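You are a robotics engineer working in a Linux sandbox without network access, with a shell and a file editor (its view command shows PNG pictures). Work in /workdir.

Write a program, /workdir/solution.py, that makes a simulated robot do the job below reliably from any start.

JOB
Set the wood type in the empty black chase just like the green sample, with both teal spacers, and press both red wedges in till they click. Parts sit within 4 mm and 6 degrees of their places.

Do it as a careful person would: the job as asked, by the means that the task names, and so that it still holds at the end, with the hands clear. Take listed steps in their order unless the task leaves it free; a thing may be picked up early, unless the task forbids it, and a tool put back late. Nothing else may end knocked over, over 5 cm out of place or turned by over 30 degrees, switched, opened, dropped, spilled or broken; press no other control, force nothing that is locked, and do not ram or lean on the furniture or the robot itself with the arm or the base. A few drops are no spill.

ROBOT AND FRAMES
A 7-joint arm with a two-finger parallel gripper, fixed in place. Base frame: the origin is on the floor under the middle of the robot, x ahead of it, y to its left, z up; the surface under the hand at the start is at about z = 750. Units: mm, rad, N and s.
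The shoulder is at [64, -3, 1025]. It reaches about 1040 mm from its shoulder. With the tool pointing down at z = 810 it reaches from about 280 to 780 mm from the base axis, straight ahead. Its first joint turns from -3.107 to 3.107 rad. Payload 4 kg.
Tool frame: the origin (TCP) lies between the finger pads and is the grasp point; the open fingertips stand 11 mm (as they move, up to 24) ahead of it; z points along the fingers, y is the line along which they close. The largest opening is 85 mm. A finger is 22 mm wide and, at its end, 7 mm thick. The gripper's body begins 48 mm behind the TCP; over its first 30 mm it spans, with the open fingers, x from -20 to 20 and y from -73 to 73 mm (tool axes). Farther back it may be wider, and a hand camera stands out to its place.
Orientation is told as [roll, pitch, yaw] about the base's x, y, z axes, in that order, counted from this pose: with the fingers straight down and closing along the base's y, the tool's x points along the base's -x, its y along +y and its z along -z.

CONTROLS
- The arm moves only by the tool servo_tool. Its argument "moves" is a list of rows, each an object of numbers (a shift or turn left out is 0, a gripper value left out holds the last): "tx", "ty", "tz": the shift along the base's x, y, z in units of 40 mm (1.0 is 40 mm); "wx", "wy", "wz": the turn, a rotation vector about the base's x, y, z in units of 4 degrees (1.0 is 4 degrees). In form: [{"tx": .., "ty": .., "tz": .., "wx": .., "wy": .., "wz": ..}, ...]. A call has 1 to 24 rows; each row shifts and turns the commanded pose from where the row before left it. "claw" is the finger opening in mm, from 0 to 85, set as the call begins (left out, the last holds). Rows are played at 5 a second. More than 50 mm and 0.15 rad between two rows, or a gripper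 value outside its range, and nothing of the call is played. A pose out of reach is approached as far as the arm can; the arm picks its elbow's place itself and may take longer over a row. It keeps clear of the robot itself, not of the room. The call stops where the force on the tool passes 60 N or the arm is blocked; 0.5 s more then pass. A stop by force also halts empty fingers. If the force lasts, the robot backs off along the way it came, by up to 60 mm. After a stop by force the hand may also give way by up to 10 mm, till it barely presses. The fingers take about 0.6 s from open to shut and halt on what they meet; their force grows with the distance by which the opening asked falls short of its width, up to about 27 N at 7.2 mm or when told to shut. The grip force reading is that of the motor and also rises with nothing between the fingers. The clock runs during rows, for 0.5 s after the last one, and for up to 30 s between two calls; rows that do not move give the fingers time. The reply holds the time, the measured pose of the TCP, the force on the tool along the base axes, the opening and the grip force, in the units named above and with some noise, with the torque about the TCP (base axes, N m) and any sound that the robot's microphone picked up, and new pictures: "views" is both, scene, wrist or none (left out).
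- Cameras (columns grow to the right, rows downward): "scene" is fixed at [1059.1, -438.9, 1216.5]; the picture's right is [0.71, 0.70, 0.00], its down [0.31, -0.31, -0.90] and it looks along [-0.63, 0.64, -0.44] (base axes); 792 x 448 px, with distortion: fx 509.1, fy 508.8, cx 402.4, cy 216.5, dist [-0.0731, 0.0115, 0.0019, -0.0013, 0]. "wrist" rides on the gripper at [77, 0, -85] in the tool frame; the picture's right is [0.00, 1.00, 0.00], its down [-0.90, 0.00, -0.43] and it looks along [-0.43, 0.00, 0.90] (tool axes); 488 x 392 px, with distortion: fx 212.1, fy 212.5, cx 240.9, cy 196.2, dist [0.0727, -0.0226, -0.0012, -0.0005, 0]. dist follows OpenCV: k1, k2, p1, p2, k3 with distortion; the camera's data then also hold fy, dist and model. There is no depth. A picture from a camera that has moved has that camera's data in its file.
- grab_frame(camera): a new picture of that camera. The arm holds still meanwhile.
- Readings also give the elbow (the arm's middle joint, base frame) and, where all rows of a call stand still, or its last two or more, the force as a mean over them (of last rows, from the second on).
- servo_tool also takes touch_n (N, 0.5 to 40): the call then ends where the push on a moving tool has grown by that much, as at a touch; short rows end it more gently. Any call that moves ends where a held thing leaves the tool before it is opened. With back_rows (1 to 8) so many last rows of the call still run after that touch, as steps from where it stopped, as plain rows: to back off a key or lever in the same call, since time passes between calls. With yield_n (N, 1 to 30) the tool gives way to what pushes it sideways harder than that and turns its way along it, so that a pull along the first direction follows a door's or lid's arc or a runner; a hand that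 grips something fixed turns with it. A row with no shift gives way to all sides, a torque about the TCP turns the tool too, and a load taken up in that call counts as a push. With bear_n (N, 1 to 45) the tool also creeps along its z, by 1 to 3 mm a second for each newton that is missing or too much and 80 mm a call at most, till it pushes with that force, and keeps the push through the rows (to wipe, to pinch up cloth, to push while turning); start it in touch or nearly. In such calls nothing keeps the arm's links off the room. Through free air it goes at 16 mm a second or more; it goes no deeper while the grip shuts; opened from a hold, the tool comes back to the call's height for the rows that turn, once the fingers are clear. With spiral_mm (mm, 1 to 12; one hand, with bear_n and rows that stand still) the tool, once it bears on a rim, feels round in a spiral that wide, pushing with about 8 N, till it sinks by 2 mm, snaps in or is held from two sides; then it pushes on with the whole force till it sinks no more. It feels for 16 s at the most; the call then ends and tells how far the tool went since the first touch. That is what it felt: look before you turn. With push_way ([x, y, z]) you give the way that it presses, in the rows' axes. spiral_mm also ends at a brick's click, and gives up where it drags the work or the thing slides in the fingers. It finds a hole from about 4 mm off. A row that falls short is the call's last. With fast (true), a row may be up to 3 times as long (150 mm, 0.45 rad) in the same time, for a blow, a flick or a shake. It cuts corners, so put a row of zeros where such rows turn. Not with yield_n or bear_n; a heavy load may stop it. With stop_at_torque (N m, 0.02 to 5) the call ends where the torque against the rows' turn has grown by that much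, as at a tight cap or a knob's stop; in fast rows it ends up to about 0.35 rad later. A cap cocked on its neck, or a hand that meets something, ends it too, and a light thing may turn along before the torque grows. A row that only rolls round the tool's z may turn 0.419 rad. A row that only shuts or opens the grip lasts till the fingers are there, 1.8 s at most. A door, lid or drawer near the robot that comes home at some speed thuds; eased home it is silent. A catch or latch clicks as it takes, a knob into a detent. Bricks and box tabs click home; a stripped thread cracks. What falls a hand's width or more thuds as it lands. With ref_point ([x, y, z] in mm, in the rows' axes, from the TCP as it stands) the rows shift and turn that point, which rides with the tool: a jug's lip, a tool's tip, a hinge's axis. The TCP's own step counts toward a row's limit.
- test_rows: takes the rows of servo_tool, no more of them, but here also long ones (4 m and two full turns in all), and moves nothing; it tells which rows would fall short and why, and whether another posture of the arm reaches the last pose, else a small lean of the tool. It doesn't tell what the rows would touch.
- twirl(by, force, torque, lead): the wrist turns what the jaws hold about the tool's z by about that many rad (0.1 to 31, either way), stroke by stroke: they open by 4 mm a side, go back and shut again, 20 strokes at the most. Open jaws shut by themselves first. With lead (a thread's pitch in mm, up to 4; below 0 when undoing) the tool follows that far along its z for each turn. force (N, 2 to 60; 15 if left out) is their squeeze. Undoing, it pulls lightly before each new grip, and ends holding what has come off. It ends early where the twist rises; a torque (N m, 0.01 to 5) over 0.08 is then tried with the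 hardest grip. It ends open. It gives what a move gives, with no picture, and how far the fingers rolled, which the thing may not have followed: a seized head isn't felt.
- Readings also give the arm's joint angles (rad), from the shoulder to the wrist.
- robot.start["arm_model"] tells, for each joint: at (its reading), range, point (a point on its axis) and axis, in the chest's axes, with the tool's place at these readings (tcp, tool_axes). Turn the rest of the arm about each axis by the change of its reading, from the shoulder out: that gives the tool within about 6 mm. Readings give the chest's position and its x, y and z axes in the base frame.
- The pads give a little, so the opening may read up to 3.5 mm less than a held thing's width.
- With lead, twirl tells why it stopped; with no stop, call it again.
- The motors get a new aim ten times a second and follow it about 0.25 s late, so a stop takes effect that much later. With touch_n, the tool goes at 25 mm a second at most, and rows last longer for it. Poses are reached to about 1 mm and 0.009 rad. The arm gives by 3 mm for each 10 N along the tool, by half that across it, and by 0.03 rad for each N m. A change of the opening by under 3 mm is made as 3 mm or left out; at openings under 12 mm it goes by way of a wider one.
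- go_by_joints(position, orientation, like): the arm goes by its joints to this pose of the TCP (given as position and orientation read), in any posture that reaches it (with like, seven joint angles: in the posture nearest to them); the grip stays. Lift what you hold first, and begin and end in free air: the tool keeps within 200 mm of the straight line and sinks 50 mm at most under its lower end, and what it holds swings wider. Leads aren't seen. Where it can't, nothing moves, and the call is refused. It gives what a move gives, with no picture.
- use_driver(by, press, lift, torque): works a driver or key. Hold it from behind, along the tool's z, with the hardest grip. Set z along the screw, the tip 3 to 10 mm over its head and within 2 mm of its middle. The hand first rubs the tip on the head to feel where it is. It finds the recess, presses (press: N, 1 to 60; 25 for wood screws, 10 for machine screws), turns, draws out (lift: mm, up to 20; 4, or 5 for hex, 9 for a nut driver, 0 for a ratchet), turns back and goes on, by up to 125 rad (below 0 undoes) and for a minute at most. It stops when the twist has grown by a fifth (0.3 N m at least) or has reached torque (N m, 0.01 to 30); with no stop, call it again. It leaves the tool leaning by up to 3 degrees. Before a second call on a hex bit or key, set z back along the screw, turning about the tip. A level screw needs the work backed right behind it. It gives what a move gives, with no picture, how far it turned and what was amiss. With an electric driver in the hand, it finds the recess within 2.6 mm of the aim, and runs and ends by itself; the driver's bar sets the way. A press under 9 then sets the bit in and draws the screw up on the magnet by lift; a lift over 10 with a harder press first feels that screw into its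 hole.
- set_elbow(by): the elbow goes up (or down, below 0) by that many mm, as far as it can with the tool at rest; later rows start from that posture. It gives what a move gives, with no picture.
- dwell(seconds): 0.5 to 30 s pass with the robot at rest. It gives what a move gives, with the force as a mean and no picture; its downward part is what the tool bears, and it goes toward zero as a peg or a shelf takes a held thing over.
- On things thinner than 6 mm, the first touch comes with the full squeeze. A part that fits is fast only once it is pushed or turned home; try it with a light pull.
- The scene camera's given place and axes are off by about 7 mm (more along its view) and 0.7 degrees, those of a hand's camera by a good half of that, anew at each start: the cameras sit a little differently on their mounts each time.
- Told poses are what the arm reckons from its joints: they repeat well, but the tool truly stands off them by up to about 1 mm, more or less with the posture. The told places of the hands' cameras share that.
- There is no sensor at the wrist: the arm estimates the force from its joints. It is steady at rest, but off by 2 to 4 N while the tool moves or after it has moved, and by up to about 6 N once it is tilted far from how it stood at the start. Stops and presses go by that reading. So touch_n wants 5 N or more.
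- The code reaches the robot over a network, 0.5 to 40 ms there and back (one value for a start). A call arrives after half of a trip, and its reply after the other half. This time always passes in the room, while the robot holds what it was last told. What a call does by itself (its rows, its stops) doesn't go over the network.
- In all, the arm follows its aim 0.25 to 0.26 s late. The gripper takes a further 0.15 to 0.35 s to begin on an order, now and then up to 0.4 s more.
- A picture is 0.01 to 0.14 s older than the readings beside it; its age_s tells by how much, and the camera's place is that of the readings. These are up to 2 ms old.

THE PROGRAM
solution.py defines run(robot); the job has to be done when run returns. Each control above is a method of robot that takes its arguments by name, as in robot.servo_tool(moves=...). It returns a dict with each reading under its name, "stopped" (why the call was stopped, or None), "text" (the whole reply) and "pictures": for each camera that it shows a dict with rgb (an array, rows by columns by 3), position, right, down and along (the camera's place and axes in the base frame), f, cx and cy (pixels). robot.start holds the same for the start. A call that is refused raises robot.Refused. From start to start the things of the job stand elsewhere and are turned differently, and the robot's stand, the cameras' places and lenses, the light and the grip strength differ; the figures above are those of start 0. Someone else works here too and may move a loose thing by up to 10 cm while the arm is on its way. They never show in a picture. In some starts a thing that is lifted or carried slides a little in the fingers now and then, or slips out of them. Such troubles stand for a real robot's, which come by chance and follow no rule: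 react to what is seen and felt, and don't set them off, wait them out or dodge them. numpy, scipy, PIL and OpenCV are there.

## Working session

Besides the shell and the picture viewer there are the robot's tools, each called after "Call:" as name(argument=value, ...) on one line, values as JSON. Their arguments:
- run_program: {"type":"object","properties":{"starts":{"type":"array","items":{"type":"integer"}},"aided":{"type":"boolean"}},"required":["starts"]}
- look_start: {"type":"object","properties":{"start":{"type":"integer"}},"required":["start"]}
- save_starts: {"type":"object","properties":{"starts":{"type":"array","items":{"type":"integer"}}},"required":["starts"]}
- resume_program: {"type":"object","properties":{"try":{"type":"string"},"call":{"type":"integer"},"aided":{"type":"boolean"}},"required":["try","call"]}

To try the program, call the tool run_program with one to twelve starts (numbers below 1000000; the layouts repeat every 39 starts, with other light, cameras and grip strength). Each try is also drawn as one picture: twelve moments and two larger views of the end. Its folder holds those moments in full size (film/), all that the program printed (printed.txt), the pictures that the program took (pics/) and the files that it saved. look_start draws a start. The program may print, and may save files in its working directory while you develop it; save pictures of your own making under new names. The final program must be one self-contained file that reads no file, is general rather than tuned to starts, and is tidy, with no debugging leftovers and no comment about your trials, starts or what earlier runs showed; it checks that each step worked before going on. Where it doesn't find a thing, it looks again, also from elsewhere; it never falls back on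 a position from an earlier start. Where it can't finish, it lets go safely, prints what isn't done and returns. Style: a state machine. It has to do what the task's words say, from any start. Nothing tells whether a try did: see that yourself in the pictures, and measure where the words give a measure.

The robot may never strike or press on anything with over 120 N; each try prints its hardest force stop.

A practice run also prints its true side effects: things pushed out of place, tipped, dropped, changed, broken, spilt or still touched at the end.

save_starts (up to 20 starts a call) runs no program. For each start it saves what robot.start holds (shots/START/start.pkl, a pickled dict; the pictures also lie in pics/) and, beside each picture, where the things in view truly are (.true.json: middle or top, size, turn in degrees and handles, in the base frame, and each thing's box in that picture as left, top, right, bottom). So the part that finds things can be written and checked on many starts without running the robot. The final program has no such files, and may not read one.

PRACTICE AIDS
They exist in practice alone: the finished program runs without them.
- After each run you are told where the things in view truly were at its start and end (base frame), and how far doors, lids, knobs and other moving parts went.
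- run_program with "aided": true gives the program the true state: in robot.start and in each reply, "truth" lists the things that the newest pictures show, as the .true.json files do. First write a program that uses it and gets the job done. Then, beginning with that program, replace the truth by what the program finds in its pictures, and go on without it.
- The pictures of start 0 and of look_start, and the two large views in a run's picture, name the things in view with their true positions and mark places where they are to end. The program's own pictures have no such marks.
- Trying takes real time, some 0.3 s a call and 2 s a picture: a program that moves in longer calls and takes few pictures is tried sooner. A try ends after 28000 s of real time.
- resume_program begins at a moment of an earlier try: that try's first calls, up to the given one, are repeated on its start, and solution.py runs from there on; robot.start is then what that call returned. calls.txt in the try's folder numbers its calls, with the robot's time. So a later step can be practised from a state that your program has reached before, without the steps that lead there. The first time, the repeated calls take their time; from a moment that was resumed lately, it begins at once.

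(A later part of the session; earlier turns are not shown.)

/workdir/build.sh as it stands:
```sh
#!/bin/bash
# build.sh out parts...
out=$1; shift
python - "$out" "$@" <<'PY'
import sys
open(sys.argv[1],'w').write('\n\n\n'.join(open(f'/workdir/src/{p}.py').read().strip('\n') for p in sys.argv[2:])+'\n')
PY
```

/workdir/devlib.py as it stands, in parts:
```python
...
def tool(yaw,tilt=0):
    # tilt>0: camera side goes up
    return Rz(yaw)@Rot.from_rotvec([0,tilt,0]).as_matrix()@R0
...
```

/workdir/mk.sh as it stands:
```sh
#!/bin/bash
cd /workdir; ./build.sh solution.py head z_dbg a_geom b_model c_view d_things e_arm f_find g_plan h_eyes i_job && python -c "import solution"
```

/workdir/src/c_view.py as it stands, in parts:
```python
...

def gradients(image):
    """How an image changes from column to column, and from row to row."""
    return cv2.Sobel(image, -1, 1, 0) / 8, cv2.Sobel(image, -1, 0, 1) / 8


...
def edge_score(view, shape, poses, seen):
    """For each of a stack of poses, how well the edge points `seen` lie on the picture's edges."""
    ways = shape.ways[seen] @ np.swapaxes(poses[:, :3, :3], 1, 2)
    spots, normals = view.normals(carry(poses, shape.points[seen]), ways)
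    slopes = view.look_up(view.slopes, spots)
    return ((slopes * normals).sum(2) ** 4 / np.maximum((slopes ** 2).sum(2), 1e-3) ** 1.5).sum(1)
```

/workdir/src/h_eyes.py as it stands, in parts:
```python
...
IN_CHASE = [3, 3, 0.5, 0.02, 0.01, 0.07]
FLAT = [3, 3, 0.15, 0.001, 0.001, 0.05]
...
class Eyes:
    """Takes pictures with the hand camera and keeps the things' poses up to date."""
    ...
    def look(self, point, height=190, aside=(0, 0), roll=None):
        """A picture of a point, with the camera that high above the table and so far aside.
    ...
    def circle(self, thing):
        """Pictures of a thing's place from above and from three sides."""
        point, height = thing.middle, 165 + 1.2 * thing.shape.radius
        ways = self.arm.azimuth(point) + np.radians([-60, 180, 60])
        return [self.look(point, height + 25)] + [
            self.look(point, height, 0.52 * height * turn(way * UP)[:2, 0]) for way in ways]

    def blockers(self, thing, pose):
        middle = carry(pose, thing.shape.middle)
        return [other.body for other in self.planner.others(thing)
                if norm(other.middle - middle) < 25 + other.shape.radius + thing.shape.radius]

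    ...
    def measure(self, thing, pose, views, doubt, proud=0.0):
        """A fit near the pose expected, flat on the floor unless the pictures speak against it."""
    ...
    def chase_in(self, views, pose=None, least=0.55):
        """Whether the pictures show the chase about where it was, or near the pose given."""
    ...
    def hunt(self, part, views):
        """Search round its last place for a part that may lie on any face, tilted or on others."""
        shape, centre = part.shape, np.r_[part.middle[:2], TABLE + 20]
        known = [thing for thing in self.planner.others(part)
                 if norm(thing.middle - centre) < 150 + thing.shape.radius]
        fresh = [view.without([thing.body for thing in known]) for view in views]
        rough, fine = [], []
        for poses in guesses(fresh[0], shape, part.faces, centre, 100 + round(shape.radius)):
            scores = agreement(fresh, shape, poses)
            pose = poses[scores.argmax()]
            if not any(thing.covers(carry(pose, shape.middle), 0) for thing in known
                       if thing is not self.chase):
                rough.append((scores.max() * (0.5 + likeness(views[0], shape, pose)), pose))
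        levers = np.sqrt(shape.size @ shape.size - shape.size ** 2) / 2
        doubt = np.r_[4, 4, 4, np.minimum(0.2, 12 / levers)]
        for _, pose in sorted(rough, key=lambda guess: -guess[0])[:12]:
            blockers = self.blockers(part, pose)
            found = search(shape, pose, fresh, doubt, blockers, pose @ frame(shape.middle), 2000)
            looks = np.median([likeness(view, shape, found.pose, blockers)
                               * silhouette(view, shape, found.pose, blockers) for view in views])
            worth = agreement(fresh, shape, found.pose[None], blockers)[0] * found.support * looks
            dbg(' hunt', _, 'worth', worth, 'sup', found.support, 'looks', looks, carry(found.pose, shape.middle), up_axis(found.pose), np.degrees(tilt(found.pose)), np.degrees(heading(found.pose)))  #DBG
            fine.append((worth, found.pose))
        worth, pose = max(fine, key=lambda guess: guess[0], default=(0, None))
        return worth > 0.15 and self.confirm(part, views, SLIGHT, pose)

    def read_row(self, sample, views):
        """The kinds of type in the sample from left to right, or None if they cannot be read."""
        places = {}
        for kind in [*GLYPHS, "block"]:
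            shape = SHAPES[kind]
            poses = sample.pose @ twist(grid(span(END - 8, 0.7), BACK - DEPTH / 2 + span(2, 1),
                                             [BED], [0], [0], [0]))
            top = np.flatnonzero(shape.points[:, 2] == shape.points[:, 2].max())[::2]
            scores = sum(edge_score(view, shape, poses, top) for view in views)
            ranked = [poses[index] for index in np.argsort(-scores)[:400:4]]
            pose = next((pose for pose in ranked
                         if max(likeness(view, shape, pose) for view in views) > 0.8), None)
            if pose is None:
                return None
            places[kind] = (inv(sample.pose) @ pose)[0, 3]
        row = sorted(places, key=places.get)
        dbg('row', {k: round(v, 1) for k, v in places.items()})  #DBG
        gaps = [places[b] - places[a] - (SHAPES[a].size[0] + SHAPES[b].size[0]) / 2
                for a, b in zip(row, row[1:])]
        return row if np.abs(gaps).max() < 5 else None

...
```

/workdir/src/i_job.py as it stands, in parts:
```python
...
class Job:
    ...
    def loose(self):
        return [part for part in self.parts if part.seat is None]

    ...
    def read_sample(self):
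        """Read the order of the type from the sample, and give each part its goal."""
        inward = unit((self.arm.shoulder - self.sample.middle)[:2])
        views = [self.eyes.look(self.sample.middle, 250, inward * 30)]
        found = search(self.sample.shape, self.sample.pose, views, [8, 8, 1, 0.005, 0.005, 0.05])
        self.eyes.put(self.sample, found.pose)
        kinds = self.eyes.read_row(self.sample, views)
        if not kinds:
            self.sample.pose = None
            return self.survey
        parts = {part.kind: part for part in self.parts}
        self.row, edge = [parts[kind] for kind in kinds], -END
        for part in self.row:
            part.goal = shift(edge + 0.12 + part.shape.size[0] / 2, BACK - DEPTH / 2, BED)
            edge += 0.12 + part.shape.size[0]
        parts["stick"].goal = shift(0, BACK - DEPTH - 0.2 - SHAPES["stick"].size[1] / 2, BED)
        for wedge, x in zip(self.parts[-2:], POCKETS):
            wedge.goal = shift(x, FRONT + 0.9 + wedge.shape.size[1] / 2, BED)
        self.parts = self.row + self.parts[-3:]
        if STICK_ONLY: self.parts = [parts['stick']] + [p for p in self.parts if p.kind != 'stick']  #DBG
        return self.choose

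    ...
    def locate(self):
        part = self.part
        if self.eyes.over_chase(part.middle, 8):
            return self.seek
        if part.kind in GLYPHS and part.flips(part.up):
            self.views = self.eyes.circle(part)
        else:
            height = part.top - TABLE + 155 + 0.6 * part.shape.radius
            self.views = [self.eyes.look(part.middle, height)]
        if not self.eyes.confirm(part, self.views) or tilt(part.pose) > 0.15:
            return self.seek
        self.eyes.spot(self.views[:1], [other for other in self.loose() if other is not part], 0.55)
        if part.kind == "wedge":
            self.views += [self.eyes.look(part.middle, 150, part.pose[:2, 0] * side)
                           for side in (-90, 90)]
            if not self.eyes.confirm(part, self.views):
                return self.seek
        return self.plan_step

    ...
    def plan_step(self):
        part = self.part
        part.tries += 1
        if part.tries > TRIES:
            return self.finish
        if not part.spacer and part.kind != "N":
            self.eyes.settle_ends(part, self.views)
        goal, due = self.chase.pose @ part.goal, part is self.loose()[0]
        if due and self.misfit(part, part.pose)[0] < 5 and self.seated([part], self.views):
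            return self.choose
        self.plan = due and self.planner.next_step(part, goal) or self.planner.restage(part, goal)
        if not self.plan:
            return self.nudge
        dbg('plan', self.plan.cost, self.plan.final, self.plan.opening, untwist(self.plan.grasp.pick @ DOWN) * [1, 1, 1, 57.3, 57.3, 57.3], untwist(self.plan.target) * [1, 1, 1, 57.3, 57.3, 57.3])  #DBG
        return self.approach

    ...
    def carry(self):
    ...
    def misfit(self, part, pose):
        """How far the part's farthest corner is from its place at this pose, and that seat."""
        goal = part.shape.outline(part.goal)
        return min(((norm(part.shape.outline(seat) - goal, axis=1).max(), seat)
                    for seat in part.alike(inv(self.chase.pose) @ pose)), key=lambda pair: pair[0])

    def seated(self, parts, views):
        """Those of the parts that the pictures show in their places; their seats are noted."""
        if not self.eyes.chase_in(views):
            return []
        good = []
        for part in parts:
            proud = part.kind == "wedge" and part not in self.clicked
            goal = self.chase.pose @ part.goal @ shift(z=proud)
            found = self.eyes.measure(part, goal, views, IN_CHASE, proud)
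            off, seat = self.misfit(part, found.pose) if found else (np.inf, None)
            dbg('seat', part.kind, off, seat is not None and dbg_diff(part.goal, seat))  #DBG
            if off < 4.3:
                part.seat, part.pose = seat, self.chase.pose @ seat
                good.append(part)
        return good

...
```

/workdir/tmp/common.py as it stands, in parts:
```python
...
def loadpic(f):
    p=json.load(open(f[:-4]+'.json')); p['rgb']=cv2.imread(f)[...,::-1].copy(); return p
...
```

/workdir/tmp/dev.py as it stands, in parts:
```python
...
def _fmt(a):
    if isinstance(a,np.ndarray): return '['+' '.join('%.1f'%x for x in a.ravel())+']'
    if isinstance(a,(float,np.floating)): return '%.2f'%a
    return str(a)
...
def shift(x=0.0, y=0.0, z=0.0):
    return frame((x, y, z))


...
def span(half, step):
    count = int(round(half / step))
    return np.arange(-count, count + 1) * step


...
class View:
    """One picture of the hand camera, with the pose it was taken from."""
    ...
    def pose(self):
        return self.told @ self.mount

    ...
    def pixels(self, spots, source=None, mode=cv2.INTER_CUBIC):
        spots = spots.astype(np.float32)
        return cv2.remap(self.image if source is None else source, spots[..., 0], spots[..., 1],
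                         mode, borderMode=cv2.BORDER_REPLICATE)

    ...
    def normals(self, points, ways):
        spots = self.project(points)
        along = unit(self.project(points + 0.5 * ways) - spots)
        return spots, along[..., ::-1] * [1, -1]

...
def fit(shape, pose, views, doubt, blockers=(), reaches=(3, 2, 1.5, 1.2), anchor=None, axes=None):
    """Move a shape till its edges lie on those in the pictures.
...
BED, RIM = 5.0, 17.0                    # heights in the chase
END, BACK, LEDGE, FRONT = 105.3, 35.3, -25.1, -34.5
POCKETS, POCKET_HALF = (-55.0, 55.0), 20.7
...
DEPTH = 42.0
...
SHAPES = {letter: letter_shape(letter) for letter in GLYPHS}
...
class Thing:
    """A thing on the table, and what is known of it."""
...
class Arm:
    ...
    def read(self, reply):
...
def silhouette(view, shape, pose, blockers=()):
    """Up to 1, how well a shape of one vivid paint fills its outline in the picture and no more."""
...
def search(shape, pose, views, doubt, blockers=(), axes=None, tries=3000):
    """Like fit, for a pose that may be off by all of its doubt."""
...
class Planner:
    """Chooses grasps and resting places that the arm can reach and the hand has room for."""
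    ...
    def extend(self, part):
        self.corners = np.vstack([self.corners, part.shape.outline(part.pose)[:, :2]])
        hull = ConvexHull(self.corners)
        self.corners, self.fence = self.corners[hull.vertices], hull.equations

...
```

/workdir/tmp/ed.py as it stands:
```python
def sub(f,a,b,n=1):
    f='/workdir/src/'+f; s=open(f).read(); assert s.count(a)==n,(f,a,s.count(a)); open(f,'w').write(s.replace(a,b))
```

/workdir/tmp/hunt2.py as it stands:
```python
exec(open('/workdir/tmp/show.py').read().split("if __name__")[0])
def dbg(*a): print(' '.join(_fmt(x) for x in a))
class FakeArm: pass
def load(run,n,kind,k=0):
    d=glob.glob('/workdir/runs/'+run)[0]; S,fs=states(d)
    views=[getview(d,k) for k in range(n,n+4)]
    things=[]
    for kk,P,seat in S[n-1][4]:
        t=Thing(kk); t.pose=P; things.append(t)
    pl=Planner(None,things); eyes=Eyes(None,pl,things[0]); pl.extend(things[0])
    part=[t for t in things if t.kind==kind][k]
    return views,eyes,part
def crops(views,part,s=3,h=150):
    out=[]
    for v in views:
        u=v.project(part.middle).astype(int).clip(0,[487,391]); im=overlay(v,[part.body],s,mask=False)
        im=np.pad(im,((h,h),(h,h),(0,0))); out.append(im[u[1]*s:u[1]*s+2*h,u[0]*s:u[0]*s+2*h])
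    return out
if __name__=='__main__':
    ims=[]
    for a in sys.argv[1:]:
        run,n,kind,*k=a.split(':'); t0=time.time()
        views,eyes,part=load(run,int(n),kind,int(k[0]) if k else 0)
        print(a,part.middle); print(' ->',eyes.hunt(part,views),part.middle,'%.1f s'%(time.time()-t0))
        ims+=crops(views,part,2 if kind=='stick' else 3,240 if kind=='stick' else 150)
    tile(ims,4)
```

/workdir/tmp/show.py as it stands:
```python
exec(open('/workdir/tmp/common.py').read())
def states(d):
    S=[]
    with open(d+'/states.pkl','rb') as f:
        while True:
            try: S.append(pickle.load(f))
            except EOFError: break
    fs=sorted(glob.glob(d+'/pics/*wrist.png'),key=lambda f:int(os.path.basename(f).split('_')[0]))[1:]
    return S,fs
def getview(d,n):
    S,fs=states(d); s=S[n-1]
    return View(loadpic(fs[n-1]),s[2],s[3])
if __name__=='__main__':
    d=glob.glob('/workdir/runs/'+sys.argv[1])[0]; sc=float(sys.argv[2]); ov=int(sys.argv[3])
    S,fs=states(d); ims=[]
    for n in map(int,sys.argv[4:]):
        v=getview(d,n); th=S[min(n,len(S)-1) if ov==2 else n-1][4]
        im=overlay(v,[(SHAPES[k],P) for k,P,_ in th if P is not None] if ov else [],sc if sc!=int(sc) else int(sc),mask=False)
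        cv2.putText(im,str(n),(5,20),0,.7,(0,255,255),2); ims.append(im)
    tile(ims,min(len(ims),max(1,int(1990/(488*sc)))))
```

```bash
cd /workdir && cat > tmp/ver.py <<'EOF'
exec(open('/workdir/tmp/show.py').read().split("if __name__")[0])
import re
LOG=[]
def dbg(*a): LOG.append(' '.join(_fmt(x) for x in a))
def goal_of(kind,idx):
    if kind=='stick': return shift(0, BACK - DEPTH - 0.2 - SHAPES["stick"].size[1] / 2, BED)
    if kind=='wedge': return shift(POCKETS[idx], FRONT + 0.9 + SHAPES['wedge'].size[1] / 2, BED)
    edge=-END
    for k in [*'SNEDRAG','block']:
        g=shift(edge + 0.12 + SHAPES[k].size[0] / 2, BACK - DEPTH / 2, BED); edge+=0.12+SHAPES[k].size[0]
        if k==kind: return g
for d in sorted(sum((glob.glob('/workdir/runs/'+g) for g in sys.argv[2:]),[])):
    L=open(d+'/debug.txt').read().split('\n'); S,fs=states(d)
    for i,l in enumerate(L):
        m=re.match(r'== verify (\w+)',l)
        if not m or m[1] not in sys.argv[1].split(','): continue
        n=int(L[i+1].split()[1]); kind=m[1]
        v=View(loadpic(fs[n-1]),S[n-1][2],S[n-1][3])
        things=[]
        for kk,P,seat in S[n-1][4]:
            t=Thing(kk); t.pose=P; t.seat=inv(S[n-1][4][0][1])@P if seat else None; things.append(t)
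        pl=Planner(None,things); eyes=Eyes(None,pl,things[0]); pl.extend(things[0])
        cand=[t for t in things if t.kind==kind and t.seat is None]
        part=min(cand,key=lambda t:norm(t.middle-things[0].middle))
        eyes.chase_in([v])
        idx=int((inv(things[0].pose)@part.pose)[0,3]>0)
        proud=kind=='wedge'
        goal=things[0].pose@goal_of(kind,idx)@shift(z=proud)
        bl=eyes.blockers(part,goal)
        f=eyes.measure(part,goal,[v],IN_CHASE,proud)
        ff=f or search(part.shape,goal,[v],IN_CHASE,bl)
        print(os.path.basename(d),n,bool(f),'sil %.2f'%silhouette(v,part.shape,ff.pose,bl),LOG[-1][8:100])
EOF
python3 tmp/ver.py wedge,stick,block '022_*' '019_*' 2>&1 | sort -k7,7 -s
```

```text
019_start80 74 True sil 0.82 block 1 flat sup 0.94 1.00 81 worst 0.93 col 1.00 d [-1.2 -0.2 0.9 -0.1 -0.0 -0.1]
019_start80 156 True sil 0.23 stick 1 flat sup 0.81 0.81 182 worst 0.82 col 1.00 d [0.4 -1.2 0.3 0.0 0.0 -0.1]
019_start80 179 True sil 0.81 wedge 1 flat sup 1.00 1.00 99 worst 1.00 col 1.00 d [0.6 -0.6 1.0 -0.3 0.3 -0.4]
019_start80 207 True sil 0.68 wedge 1 flat sup 0.99 0.97 103 worst 0.98 col 1.00 d [-0.4 -0.5 1.4 -0.2 -0.0 -0.1]
019_start84 122 True sil 0.94 block 1 flat sup 0.85 0.86 92 worst 0.93 col 1.00 d [1.5 -0.6 -0.4 0.0 -0.0 0.0]
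019_start84 127 True sil 0.83 stick 1 flat sup 0.87 0.88 183 worst 0.90 col 1.00 d [-0.1 -1.7 -0.4 0.0 -0.0 0.2]
019_start84 145 True sil 0.82 wedge 1 flat sup 0.64 0.71 92 worst 0.69 col 1.00 d [0.0 0.5 0.3 -0.2 0.2 0.1]
019_start84 162 True sil 0.76 wedge 1 flat sup 0.82 0.73 100 worst 0.87 col 1.00 d [1.0 0.5 1.5 -0.1 0.0 -0.6]
019_start85 101 True sil 0.84 block 1 flat sup 0.94 0.95 69 worst 0.94 col 1.00 d [0.0 -0.6 -0.6 0.1 -0.1 -0.1]
019_start85 106 True sil 0.86 stick 1 flat sup 0.96 0.96 183 worst 0.96 col 0.99 d [-1.0 -2.2 -0.1 -0.1 -0.1 0.0]
019_start85 129 True sil 0.74 wedge 1 flat sup 0.95 1.00 94 worst 0.97 col 1.00 d [-0.2 0.3 0.7 -0.1 -0.0 -0.2]
019_start85 166 True sil 0.86 wedge 1 flat sup 0.90 0.94 99 worst 0.94 col 1.00 d [0.3 -0.6 -0.2 0.0 -0.3 0.3]
019_start87 135 True sil 0.77 block 1 flat sup 0.99 1.00 82 worst 1.00 col 1.00 d [-0.1 -0.2 0.5 -0.1 -0.0 0.1]
019_start87 141 True sil 0.80 stick 1 flat sup 0.99 0.99 182 worst 0.99 col 1.00 d [0.5 -3.4 0.1 0.0 -0.1 0.1]
022_start102 52 True sil 0.92 block 1 flat sup 0.96 0.96 53 worst 0.94 col 1.00 d [-0.9 -0.2 0.9 -0.1 -0.0 -0.1]
022_start102 57 True sil 0.93 stick 1 flat sup 0.96 0.96 183 worst 0.96 col 1.00 d [-0.0 -3.2 0.2 0.0 -0.2 -0.3]
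022_start102 69 True sil 0.81 wedge 1 flat sup 1.00 1.00 94 worst 1.00 col 1.00 d [0.4 -0.3 0.5 -0.3 0.2 -0.0]
022_start102 86 True sil 0.78 wedge 1 flat sup 0.98 0.94 99 worst 0.98 col 1.00 d [-0.7 0.4 1.2 -0.1 -0.0 0.3]
022_start103 49 True sil 0.88 block 1 flat sup 1.00 1.00 53 worst 1.00 col 1.00 d [0.2 -0.3 -0.1 -0.0 -0.1 0.5]
022_start103 54 True sil 0.88 stick 1 flat sup 0.90 0.90 183 worst 0.90 col 1.00 d [-0.2 -2.5 -0.1 -0.0 -0.2 0.1]
022_start103 71 True sil 0.82 wedge 1 flat sup 0.92 0.92 112 worst 0.92 col 1.00 d [0.5 -0.2 0.5 0.3 0.1 -0.2]
022_start103 83 True sil 0.84 wedge 1 flat sup 0.88 0.91 112 worst 0.88 col 1.00 d [-0.7 -0.2 0.3 0.3 -0.2 0.3]
022_start104 58 True sil 0.93 block 1 flat sup 0.93 0.95 92 worst 0.95 col 1.00 d [1.9 -0.1 0.2 0.0 0.0 -0.1]
022_start104 63 True sil 0.89 stick 1 flat sup 0.98 0.98 182 worst 0.98 col 1.00 d [-0.1 -1.5 -0.2 -0.1 0.3 -0.1]
022_start104 80 True sil 0.71 wedge 1 FREE sup 0.88 0.96 112 worst 0.97 col 1.00 d [-0.2 -0.2 0.5 0.4 0.2 0.3]
022_start104 97 True sil 0.71 wedge 1 flat sup 0.90 0.95 112 worst 0.95 col 1.00 d [-0.2 -0.1 0.1 0.1 -0.0 -0.6]
022_start105 56 True sil 0.89 block 1 FREE sup 0.88 0.98 96 worst 0.99 col 1.00 d [0.6 -0.6 -0.5 0.1 -0.0 0.0]
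022_start105 61 True sil 0.89 stick 1 flat sup 0.93 0.93 182 worst 0.93 col 1.00 d [0.2 -2.9 0.3 -0.0 -0.1 -0.0]
022_start105 78 True sil 0.83 wedge 1 flat sup 1.00 0.99 93 worst 1.00 col 1.00 d [0.2 0.1 0.8 -0.3 0.2 -0.6]
022_start105 95 True sil 0.66 wedge 1 flat sup 0.95 0.95 103 worst 0.95 col 1.00 d [-0.3 0.1 1.8 -0.1 0.1 -0.1]
022_start106 60 True sil 0.86 block 1 flat sup 0.84 0.85 64 worst 0.86 col 1.00 d [-0.2 -0.6 -0.3 -0.1 -0.1 1.2]
022_start106 65 True sil 0.89 stick 1 flat sup 0.94 0.94 182 worst 0.95 col 1.00 d [-0.1 -3.3 0.1 -0.0 0.1 -0.5]
022_start106 83 True sil 0.84 wedge 1 flat sup 1.00 1.00 93 worst 1.00 col 1.00 d [0.1 -0.1 0.7 -0.3 0.2 -0.5]
022_start106 101 True sil 0.80 wedge 1 flat sup 0.95 0.93 98 worst 0.98 col 1.00 d [-1.3 0.4 1.5 -0.0 -0.1 -0.2]
022_start108 49 True sil 0.85 block 1 flat sup 0.96 0.94 53 worst 0.96 col 1.00 d [0.0 -0.6 -0.8 -0.0 -0.1 -0.0]
022_start108 54 True sil 0.93 stick 1 flat sup 0.92 0.95 183 worst 0.95 col 1.00 d [-0.9 -3.0 -0.1 -0.0 -0.2 -0.0]
022_start108 66 True sil 0.79 wedge 1 flat sup 0.80 0.80 94 worst 0.81 col 1.00 d [0.4 0.2 0.5 -0.2 0.2 -0.2]
022_start108 83 True sil 0.77 wedge 1 flat sup 0.66 0.66 100 worst 0.67 col 1.00 d [1.3 0.5 1.2 -0.1 -0.1 0.5]
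022_start109 58 True sil 0.93 block 1 flat sup 0.98 0.94 52 worst 0.98 col 1.00 d [-0.4 -0.8 -0.5 -0.2 -0.0 0.6]
022_start109 63 True sil 0.93 stick 1 flat sup 0.84 0.85 280 worst 0.85 col 1.00 d [0.2 -2.7 -0.1 -0.0 0.1 0.1]
022_start109 75 True sil 0.83 wedge 1 flat sup 0.98 1.00 95 worst 0.99 col 1.00 d [-0.2 -0.0 1.0 -0.4 0.3 -0.2]
022_start109 92 True sil 0.72 wedge 1 flat sup 0.97 0.97 103 worst 0.97 col 1.00 d [-0.5 0.1 0.6 -0.2 -0.1 -0.2]
022_start111 49 True sil 0.85 block 1 flat sup 0.96 0.98 53 worst 0.98 col 1.00 d [-0.1 -0.7 -0.5 -0.1 -0.1 -0.5]
022_start111 54 True sil 0.94 stick 1 flat sup 0.99 0.99 182 worst 0.99 col 1.00 d [0.1 -3.3 -0.5 0.0 0.0 -0.3]
022_start111 71 True sil 0.78 wedge 1 flat sup 0.97 0.98 94 worst 0.99 col 1.00 d [0.2 0.0 0.7 -0.2 0.2 -0.2]
022_start111 88 True sil 0.73 wedge 1 flat sup 0.99 1.00 100 worst 0.99 col 1.00 d [-0.4 0.1 0.0 -0.2 -0.0 0.1]
022_start112 116 True sil 0.79 block 1 flat sup 0.88 0.89 93 worst 0.94 col 1.00 d [1.7 -0.9 -0.3 0.0 0.0 -0.2]
022_start112 121 True sil 0.85 stick 1 flat sup 0.98 0.98 182 worst 0.98 col 0.92 d [0.2 -1.9 -0.5 -0.0 -0.0 0.0]
022_start112 138 False sil 0.63 wedge 1 flat sup 0.56 0.52 96 worst 0.56 col 1.00 d [-0.5 0.9 1.2 -0.3 0.1 0.0]
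022_start113 56 True sil 0.87 block 1 flat sup 0.98 0.98 54 worst 0.98 col 1.00 d [-0.6 -0.8 -0.4 -0.1 -0.1 0.1]
022_start113 61 True sil 0.85 stick 1 flat sup 0.94 0.95 168 worst 0.95 col 1.00 d [0.1 -1.4 -0.1 -0.0 0.0 0.3]
022_start113 80 True sil 0.83 wedge 1 flat sup 1.00 1.00 92 worst 1.00 col 1.00 d [0.1 0.5 0.6 -0.2 0.1 0.6]
022_start113 92 True sil 0.81 wedge 1 flat sup 1.00 1.00 98 worst 1.00 col 1.00 d [-0.5 -0.0 0.5 -0.1 -0.2 0.5]
```

```bash
cd /workdir && cat > tmp/ver2.py <<'EOF'
src=open('/workdir/tmp/ver.py').read()
head,body=src.split("for d in sorted(",1)
exec(head)
G=float(os.environ.get('G',1))
def edges_near(self, spots, normals, reach):
    steps = span(reach + 1, 0.5)
    line = spots[:, None] + steps[:, None] * normals[:, None]
    along = (normals[:, ::-1] * [1, -1])[:, None]
    profile = sum(self.pixels(line + k * along) for k in (-1, 0, 1)) / 3
    ref=profile.mean((1,2),keepdims=True).clip(20)
    profile = ref/G*(profile.clip(0)/ref)**G
    slope = norm(profile[:, 2:] - profile[:, :-2], axis=2)
    left, mid, right = slope[:, :-2], slope[:, 1:-1], slope[:, 2:]
    worth = np.where((mid >= left) & (mid > right), np.sqrt(mid), 0)
    worth = worth * np.exp(-0.5 * (steps[2:-2] / reach) ** 2)
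    best = np.arange(len(spots)), worth.argmax(1)
    bend = np.minimum(left[best] - 2 * mid[best] + right[best], -1e-6)
    offset = steps[2:-2][best[1]] + 0.25 * (left[best] - right[best]) / bend
    found = worth[best] > 0
    return np.where(found, offset, 0), np.where(found, mid[best], 0)
View.edges_near=edges_near
exec("for d in sorted("+body)
EOF
for g in 1 1.5 2.2; do G=$g python3 tmp/ver2.py wedge '022_*' '019_*' '020_*' | awk -v g=$g '{s+=$10; if($10<0.8) l=l" "$10; n++} END{print "wedge G",g,s/n,l}' & G=$g python3 tmp/ver2.py A,R,block '022_*' | awk -v g=$g '{s+=$10; if($10<0.8) l=l" "$10; n++} END{print "letters G",g,s/n,l}'; wait; done; grep -A12 -i '"red wedge"' shots/0/pics/*wrist.true.json 2>/dev/null | head -30
```

```text
wedge G 1 0.870833  0.64 0.62
letters G 1 0.937667  0.74
wedge G 1.5 0.954167 
letters G 1.5 0.935  0.73
wedge G 2.2 0.943333 
letters G 2.2 0.905333  0.62 0.66 0.62
{"time_s": 0.0, "things": [{"name": "black chase", "centre": [566.0, 219.0, 758.0], "size": [242.0, 102.0, 17.0], "yaw": -65.0, "tilt": 0, "foot_top_z": [750.0, 767.0], "box": [108, 209, 239, 287]}, {"name": "letter d block", "centre": [348.0, 232.0, 762.0], "size": [28.0, 42.0, 23.0], "yaw": 7.0, "tilt": 0, "foot_top_z": [750.0, 773.0], "box": [148, 135, 182, 158]}, {"name": "letter g block", "centre": [437.0, 419.0, 762.0], "size": [29.0, 42.0, 23.0], "yaw": -22.0, "tilt": 0, "foot_top_z": [750.0, 773.0], "box": [261, 184, 290, 209]}, {"name": "letter s block", "centre": [250.0, 353.0, 762.0], "size": [24.0, 42.0, 23.0], "yaw": -121.0, "tilt": 0, "foot_top_z": [750.0, 773.0], "box": [225, 56, 254, 96]}, {"name": "letter a block", "centre": [269.0, 417.0, 762.0], "size": [32.0, 42.0, 23.0], "yaw": 111.0, "tilt": 0, "foot_top_z": [750.0, 773.0], "box": [268, 72, 299, 112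]}, {"name": "letter n block", "centre": [204.0, 538.0, 762.0], "size": [30.0, 42.0, 23.0], "yaw": 126.0, "tilt": 0, "foot_top_z": [750.0, 773.0], "box": [358, 6, 403, 60]}, {"name": "letter e block", "centre": [333.0, 343.0, 762.0], "size": [21.0, 42.0, 23.0], "yaw": -50.0, "tilt": 0, "foot_top_z": [750.0, 773.0], "box": [220, 122, 247, 153]}, {"name": "letter r block", "centre": [406.0, 327.0, 762.0], "size": [26.0, 42.0, 23.0], "yaw": 109.0, "tilt": 0, "foot_top_z": [750.0, 773.0], "box": [213, 166, 235, 195]}, {"name": "spacing block", "centre": [554.0, 47.0, 760.0], "size": [18.0, 42.0, 20.0], "yaw": 173.0, "tilt": 0, "foot_top_z": [750.0, 770.0], "box": [71, 241, 101, 257]}, {"name": "spacing stick", "centre": [663.0, -56.0, 760.0], "size": [209.0, 14.0, 20.0], "yaw": -52.0, "tilt": 0, "foot_top_z": [750.0, 770.0], "box": [29, 261, 88, 305]}, {"name": "red wedge", "centre": [464.0, 154.0, 756.0], "size": [40.0, 12.0, 23.0], "yaw": 149.0, "tilt": 90, "foot_top_z": [750.0, 762.0], "box": [122, 196, 144, 220]}, {"name": "red wedge", "centre": [791.0, 121.0, 756.0], "size": [40.0, 12.0, 23.0], "yaw": 115.0, "tilt": 90, "foot_top_z": [750.0, 762.0], "box": [136, 317, 157, 332]}, {"name": "wooden paste brush", "centre": [558.0, 431.0, 758.0], "size": [200.0, 30.0, 10.0], "yaw": -43.0, "tilt": 0, "foot_top_z": [753.0, 763.0], "box": [241, 217, 317, 278]}, {"name": "bone folder", "centre": [431.0, 573.0, 756.0], "size": [149.0, 22.0, 6.0], "yaw": -37.0, "tilt": 0, "foot_top_z": [753.0, 759.0], "box": [329, 156, 401, 221]}, {"name": "paste dish", "centre": [558.0, 545.0, 762.0], "size": [90.0, 88.0, 17.0], "yaw": -45.0, "tilt": 0, "foot_top_z": [753.0, 770.0], "box": [325, 233, 358, 263]}, {"name": "rubber stamp", "centre": [254.0, 672.0, 789.0], "size": [62.0, 32.0, 78.0],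 "yaw": -45.0, "tilt": 0, "foot_top_z": [750.0, 828.0], "handles": [[254.0, 672.0, 811.0]], "box": [436, 50, 492, 102]}]}Traceback (most recent call last):
  File "/workdir/tmp/ver2.py", line 22, in <module>
    exec("for d in sorted("+body)
    ~~~~^^^^^^^^^^^^^^^^^^^^^^^^^
  File "<string>", line 2, in <module>
  File "<string>", line 4, in states
FileNotFoundError: [Errno 2] No such file or directory: '/workdir/runs/020_start91/states.pkl'
Traceback (most recent call last):
  File "/workdir/tmp/ver2.py", line 22, in <module>
    exec("for d in sorted("+body)
    ~~~~^^^^^^^^^^^^^^^^^^^^^^^^^
  File "<string>", line 2, in <module>
  File "<string>", line 4, in states
FileNotFoundError: [Errno 2] No such file or directory: '/workdir/runs/020_start91/states.pkl'
Traceback (most recent call last):
  File "/workdir/tmp/ver2.py", line 22, in <module>
    exec("for d in sorted("+body)
    ~~~~^^^^^^^^^^^^^^^^^^^^^^^^^
  File "<string>", line 2, in <module>
  File "<string>", line 4, in states
FileNotFoundError: [Errno 2] No such file or directory: '/workdir/runs/020_start91/states.pkl'
```

```bash
cd /workdir && cat > tmp/gam.py <<'EOF'
src=open('/workdir/tmp/ver2.py').read().split('exec("for d')[0]
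exec(src)
from collections import defaultdict
res=defaultdict(list)
Gs=(1,1.25,1.5,1.8)
for d in sorted(sum((glob.glob('/workdir/runs/'+g) for g in sys.argv[1:]),[])):
    if not os.path.exists(d+'/states.pkl'): continue
    L=open(d+'/debug.txt').read().split('\n'); S,fs=states(d)
    for i,l in enumerate(L):
        m=re.match(r'== (approach|inspect|verify) (\w+)',l)
        if not m or not L[i+1].startswith('snap'): continue
        n=int(L[i+1].split()[1]); kind=m[2]
        if n>=len(S): continue
        v=View(loadpic(fs[n-1]),S[n-1][2],S[n-1][3])
        items=[]
        if m[1]=='approach':
            c=[P for k,P,_ in S[n-1][4] if k==kind]; P=min(c,key=lambda P:norm(P[:2,3]-v.tool[:2,3])); items.append(('table '+kind,kind,P,[]))
        elif m[1]=='verify':
            th=S[n][4]; c=[P for k,P,s in th if k==kind and s]
            if not c: continue
            P=min(c,key=lambda P:norm(P[:2,3]-v.tool[:2,3])); bl=[(SHAPES[k],Q) for k,Q,s in th if Q is not P and Q is not None and (s or k=='chase')]
            items.append(('seat '+kind,kind,P,bl)); items.append(('chase','chase',th[0][1],[(SHAPES[k],Q) for k,Q,s in th if s]))
        for name,k,P,bl in items:
            row=[]
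            for G in Gs:
                f=fit(SHAPES[k],P,[v],FLAT if k!='chase' else [2,2,.7,.003,.003,.01],bl); row.append(f.support)
            res[name].append(row)
for k in sorted(res):
    a=np.array(res[k]); print(k.ljust(12),len(a),'mean',a.mean(0).round(2),'min',a.min(0).round(2))
EOF
python3 tmp/gam.py '022_*' '020_*'
```

```text
chase        196 mean [0.91 0.91 0.9  0.88] min [0.64 0.61 0.61 0.61]
seat A       18 mean [0.96 0.96 0.96 0.95] min [0.89 0.9  0.89 0.89]
seat D       18 mean [0.91 0.92 0.92 0.92] min [0.75 0.75 0.74 0.73]
seat E       18 mean [0.89 0.9  0.9  0.89] min [0.77 0.76 0.75 0.72]
seat G       18 mean [0.92 0.92 0.92 0.92] min [0.8  0.82 0.83 0.82]
seat N       18 mean [0.94 0.94 0.94 0.94] min [0.77 0.77 0.76 0.77]
seat R       18 mean [0.9 0.9 0.9 0.9] min [0.75 0.75 0.73 0.69]
seat S       18 mean [0.94 0.94 0.94 0.94] min [0.8  0.81 0.83 0.83]
seat block   18 mean [0.95 0.94 0.94 0.93] min [0.85 0.84 0.82 0.83]
seat stick   18 mean [0.93 0.94 0.94 0.93] min [0.83 0.81 0.82 0.77]
seat wedge   34 mean [0.92 0.95 0.96 0.95] min [0.57 0.71 0.85 0.84]
table A      20 mean [0.91 0.91 0.9  0.9 ] min [0.42 0.42 0.41 0.4 ]
table D      20 mean [0.88 0.88 0.88 0.89] min [0.79 0.79 0.8  0.8 ]
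table E      20 mean [0.86 0.86 0.86 0.86] min [0.17 0.17 0.17 0.19]
table G      31 mean [0.91 0.91 0.91 0.91] min [0.77 0.75 0.76 0.75]
table N      20 mean [0.86 0.86 0.86 0.86] min [0.09 0.11 0.11 0.1 ]
table R      18 mean [0.92 0.92 0.92 0.91] min [0.82 0.82 0.82 0.8 ]
table S      21 mean [0.91 0.9  0.9  0.89] min [0.77 0.76 0.78 0.79]
table block  20 mean [0.89 0.88 0.88 0.86] min [0.69 0.68 0.63 0.65]
table stick  24 mean [0.89 0.89 0.89 0.88] min [0.19 0.19 0.2  0.2 ]
table wedge  100 mean [0.93 0.92 0.91 0.89] min [0.65 0.55 0.54 0.55]
```

```bash
cd /workdir && python3 - <<'EOF'
import glob,re
for f in sorted(glob.glob('runs/01[5-9]*/debug.txt')+glob.glob('runs/02*/debug.txt')):
    L=open(f).read().split('\n')
    for i,l in enumerate(L):
        if l.startswith('== seek'):
            j=i+1; H=[]; ms=None
            while j<len(L) and not L[j].startswith('=='):
                m=re.match(r' hunt \S+ worth (\S+) sup (\S+) looks (\S+) (.*)',L[j])
                if m: H.append((float(m[1]),m[2],m[3],m[4][:22]))
                if L[j].startswith('measure'): ms=L[j].split(' d ')[0][8:]
                j+=1
            b=max(H,default=None)
            if b and b[0]<0.25: print(f[5:18],l[8:],b,ms,'->',L[j][3:] if j<len(L) else '')
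EOF
```

```text
017_start80/d D (0.06, '0.48', '0.53', '[618.4 435.7 767.9] [1') None -> survey D
017_start84/d S (0.04, '0.24', '1.00', '[274.5 289.8 792.8] [0') None -> survey S
017_start84/d S (0.05, '0.27', '0.90', '[272.6 259.4 768.2] [-') None -> survey S
017_start84/d S (0.05, '0.28', '0.94', '[273.0 257.2 768.1] [-') None -> survey S
017_start84/d S (0.04, '0.24', '0.90', '[273.4 259.9 770.5] [0') None -> survey S
017_start84/d S (0.05, '0.25', '0.99', '[272.9 259.0 768.6] [0') None -> survey S
017_start84/d S (0.05, '0.27', '0.95', '[271.1 258.2 766.1] [-') None -> survey S
017_start84/d S (0.05, '0.24', '0.95', '[271.8 259.0 767.2] [-') None -> survey S
017_start87/d stick (0.08, '0.41', '0.58', '[652.1 -9.2 788.9] [-0') None -> survey stick
018_start87/d stick (0.02, '0.42', '0.19', '[821.8 -80.9 816.4] [0') None -> survey stick
019_start80/d stick (0.0, '0.38', '0.01', '[421.5 497.9 787.0] [-') None -> survey stick
019_start80/d stick (0.0, '0.34', '0.00', '[395.7 425.7 768.4] [0') None -> survey stick
019_start80/d stick (0.0, '0.34', '0.00', '[397.5 496.2 804.4] [-') None -> survey stick
020_start93/d wedge (0.24, '0.59', '0.83', '[824.1 126.2 754.5] [0') wedge 4 FREE sup 0.48 0.60 673 worst 0.23 col 1.00 -> survey wedge
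022_start112/ wedge (0.11, '0.87', '0.78', '[575.4 261.6 767.1] [0') None -> survey wedge
022_start112/ wedge (0.11, '0.81', '0.89', '[576.1 261.0 767.8] [-') None -> survey wedge
022_start112/ wedge (0.12, '0.82', '0.91', '[576.2 260.6 767.6] [0') None -> survey wedge
```

```bash
cd /workdir && python3 - <<'EOF'
exec(open('/workdir/tmp/ed.py').read())
sub('c_view.py','''        slope = norm(profile[:, 2:] - profile[:, :-2], axis=2)
''','''        mean = profile.mean((1, 2), keepdims=True).clip(20)
        profile = mean / GAMMA * (profile.clip(0) / mean) ** GAMMA
        slope = norm(profile[:, 2:] - profile[:, :-2], axis=2)
''')
sub('c_view.py','''def gradients(image):''','''GAMMA = 1.35                # undoes the way in which blur widens what is bright


def gradients(image):''')
sub('h_eyes.py','return worth > 0.15 and','return worth > 0.09 and')
sub('h_eyes.py','''            scores = sum(edge_score(view, shape, poses, top) for view in views)
''','''            scores = np.max([edge_score(view, shape, poses, top) for view in views], axis=0)
''')
sub('i_job.py','''        views = [self.eyes.look(self.sample.middle, 250, inward * 30)]
''','''        views = [self.eyes.look(carry(self.sample.pose, [x, 0, RIM]), 210 + 20 * self.surveys,
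                                inward * 30) for x in (-65, 65)]
''')
sub('i_job.py','''        self.views = self.eyes.circle(part)
        if not self.eyes.hunt(part, self.views):
''','''        self.views = self.eyes.circle(part)
        if part is self.loose()[0] and self.seated([part], self.views):
            return self.choose
        if not self.eyes.hunt(part, self.views):
''')
sub('i_job.py','''        if due and self.misfit(part, part.pose)[0] < 5 and self.seated([part], self.views):
            return self.choose
''','')
sub('i_job.py','''            if off < 4.3:
''','''            if off < (5.6 if part.kind == "stick" else 4.3):     # the wedges will push the stick
''')
EOF
grep -n "def carry" -A6 src/a_geom.py; sed -n 1,8p src/c_view.py
```

```text
45:def carry(pose, points):
46-    """Points of a frame as seen from its parent; pose may be a stack."""
47-    return points @ np.swapaxes(pose[..., :3, :3], -1, -2) + (
48-        pose[..., None, :3, 3] if pose.ndim > 2 else pose[:3, 3])
49-
50-
51-def unit(vectors):
# ---------------------------------------------------------------- pictures

GAMMA = 1.35                # undoes the way in which blur widens what is bright


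def gradients(image):
    """How an image changes from column to column, and from row to row."""
    return cv2.Sobel(image, -1, 1, 0) / 8, cv2.Sobel(image, -1, 0, 1) / 8
```

```bash
cd /workdir && ./mk.sh && python3 -c "import solution" && python3 tmp/hunt2.py '022_start112:139:wedge' | tail -3
```

```text
 hunt 0.36 worth 0.11 sup 0.89 looks 0.76 [575.7 261.7 767.3] [0.0 -0.0 1.0] 2.03 -154.98
measure wedge 4 flat sup 0.86 0.83 475 worst 0.84 col 1.00 d [-0.8 1.7 -0.6 4.2 2.2 -0.4]
 -> True [576.066 261.475 766.723] 7.3 s
```

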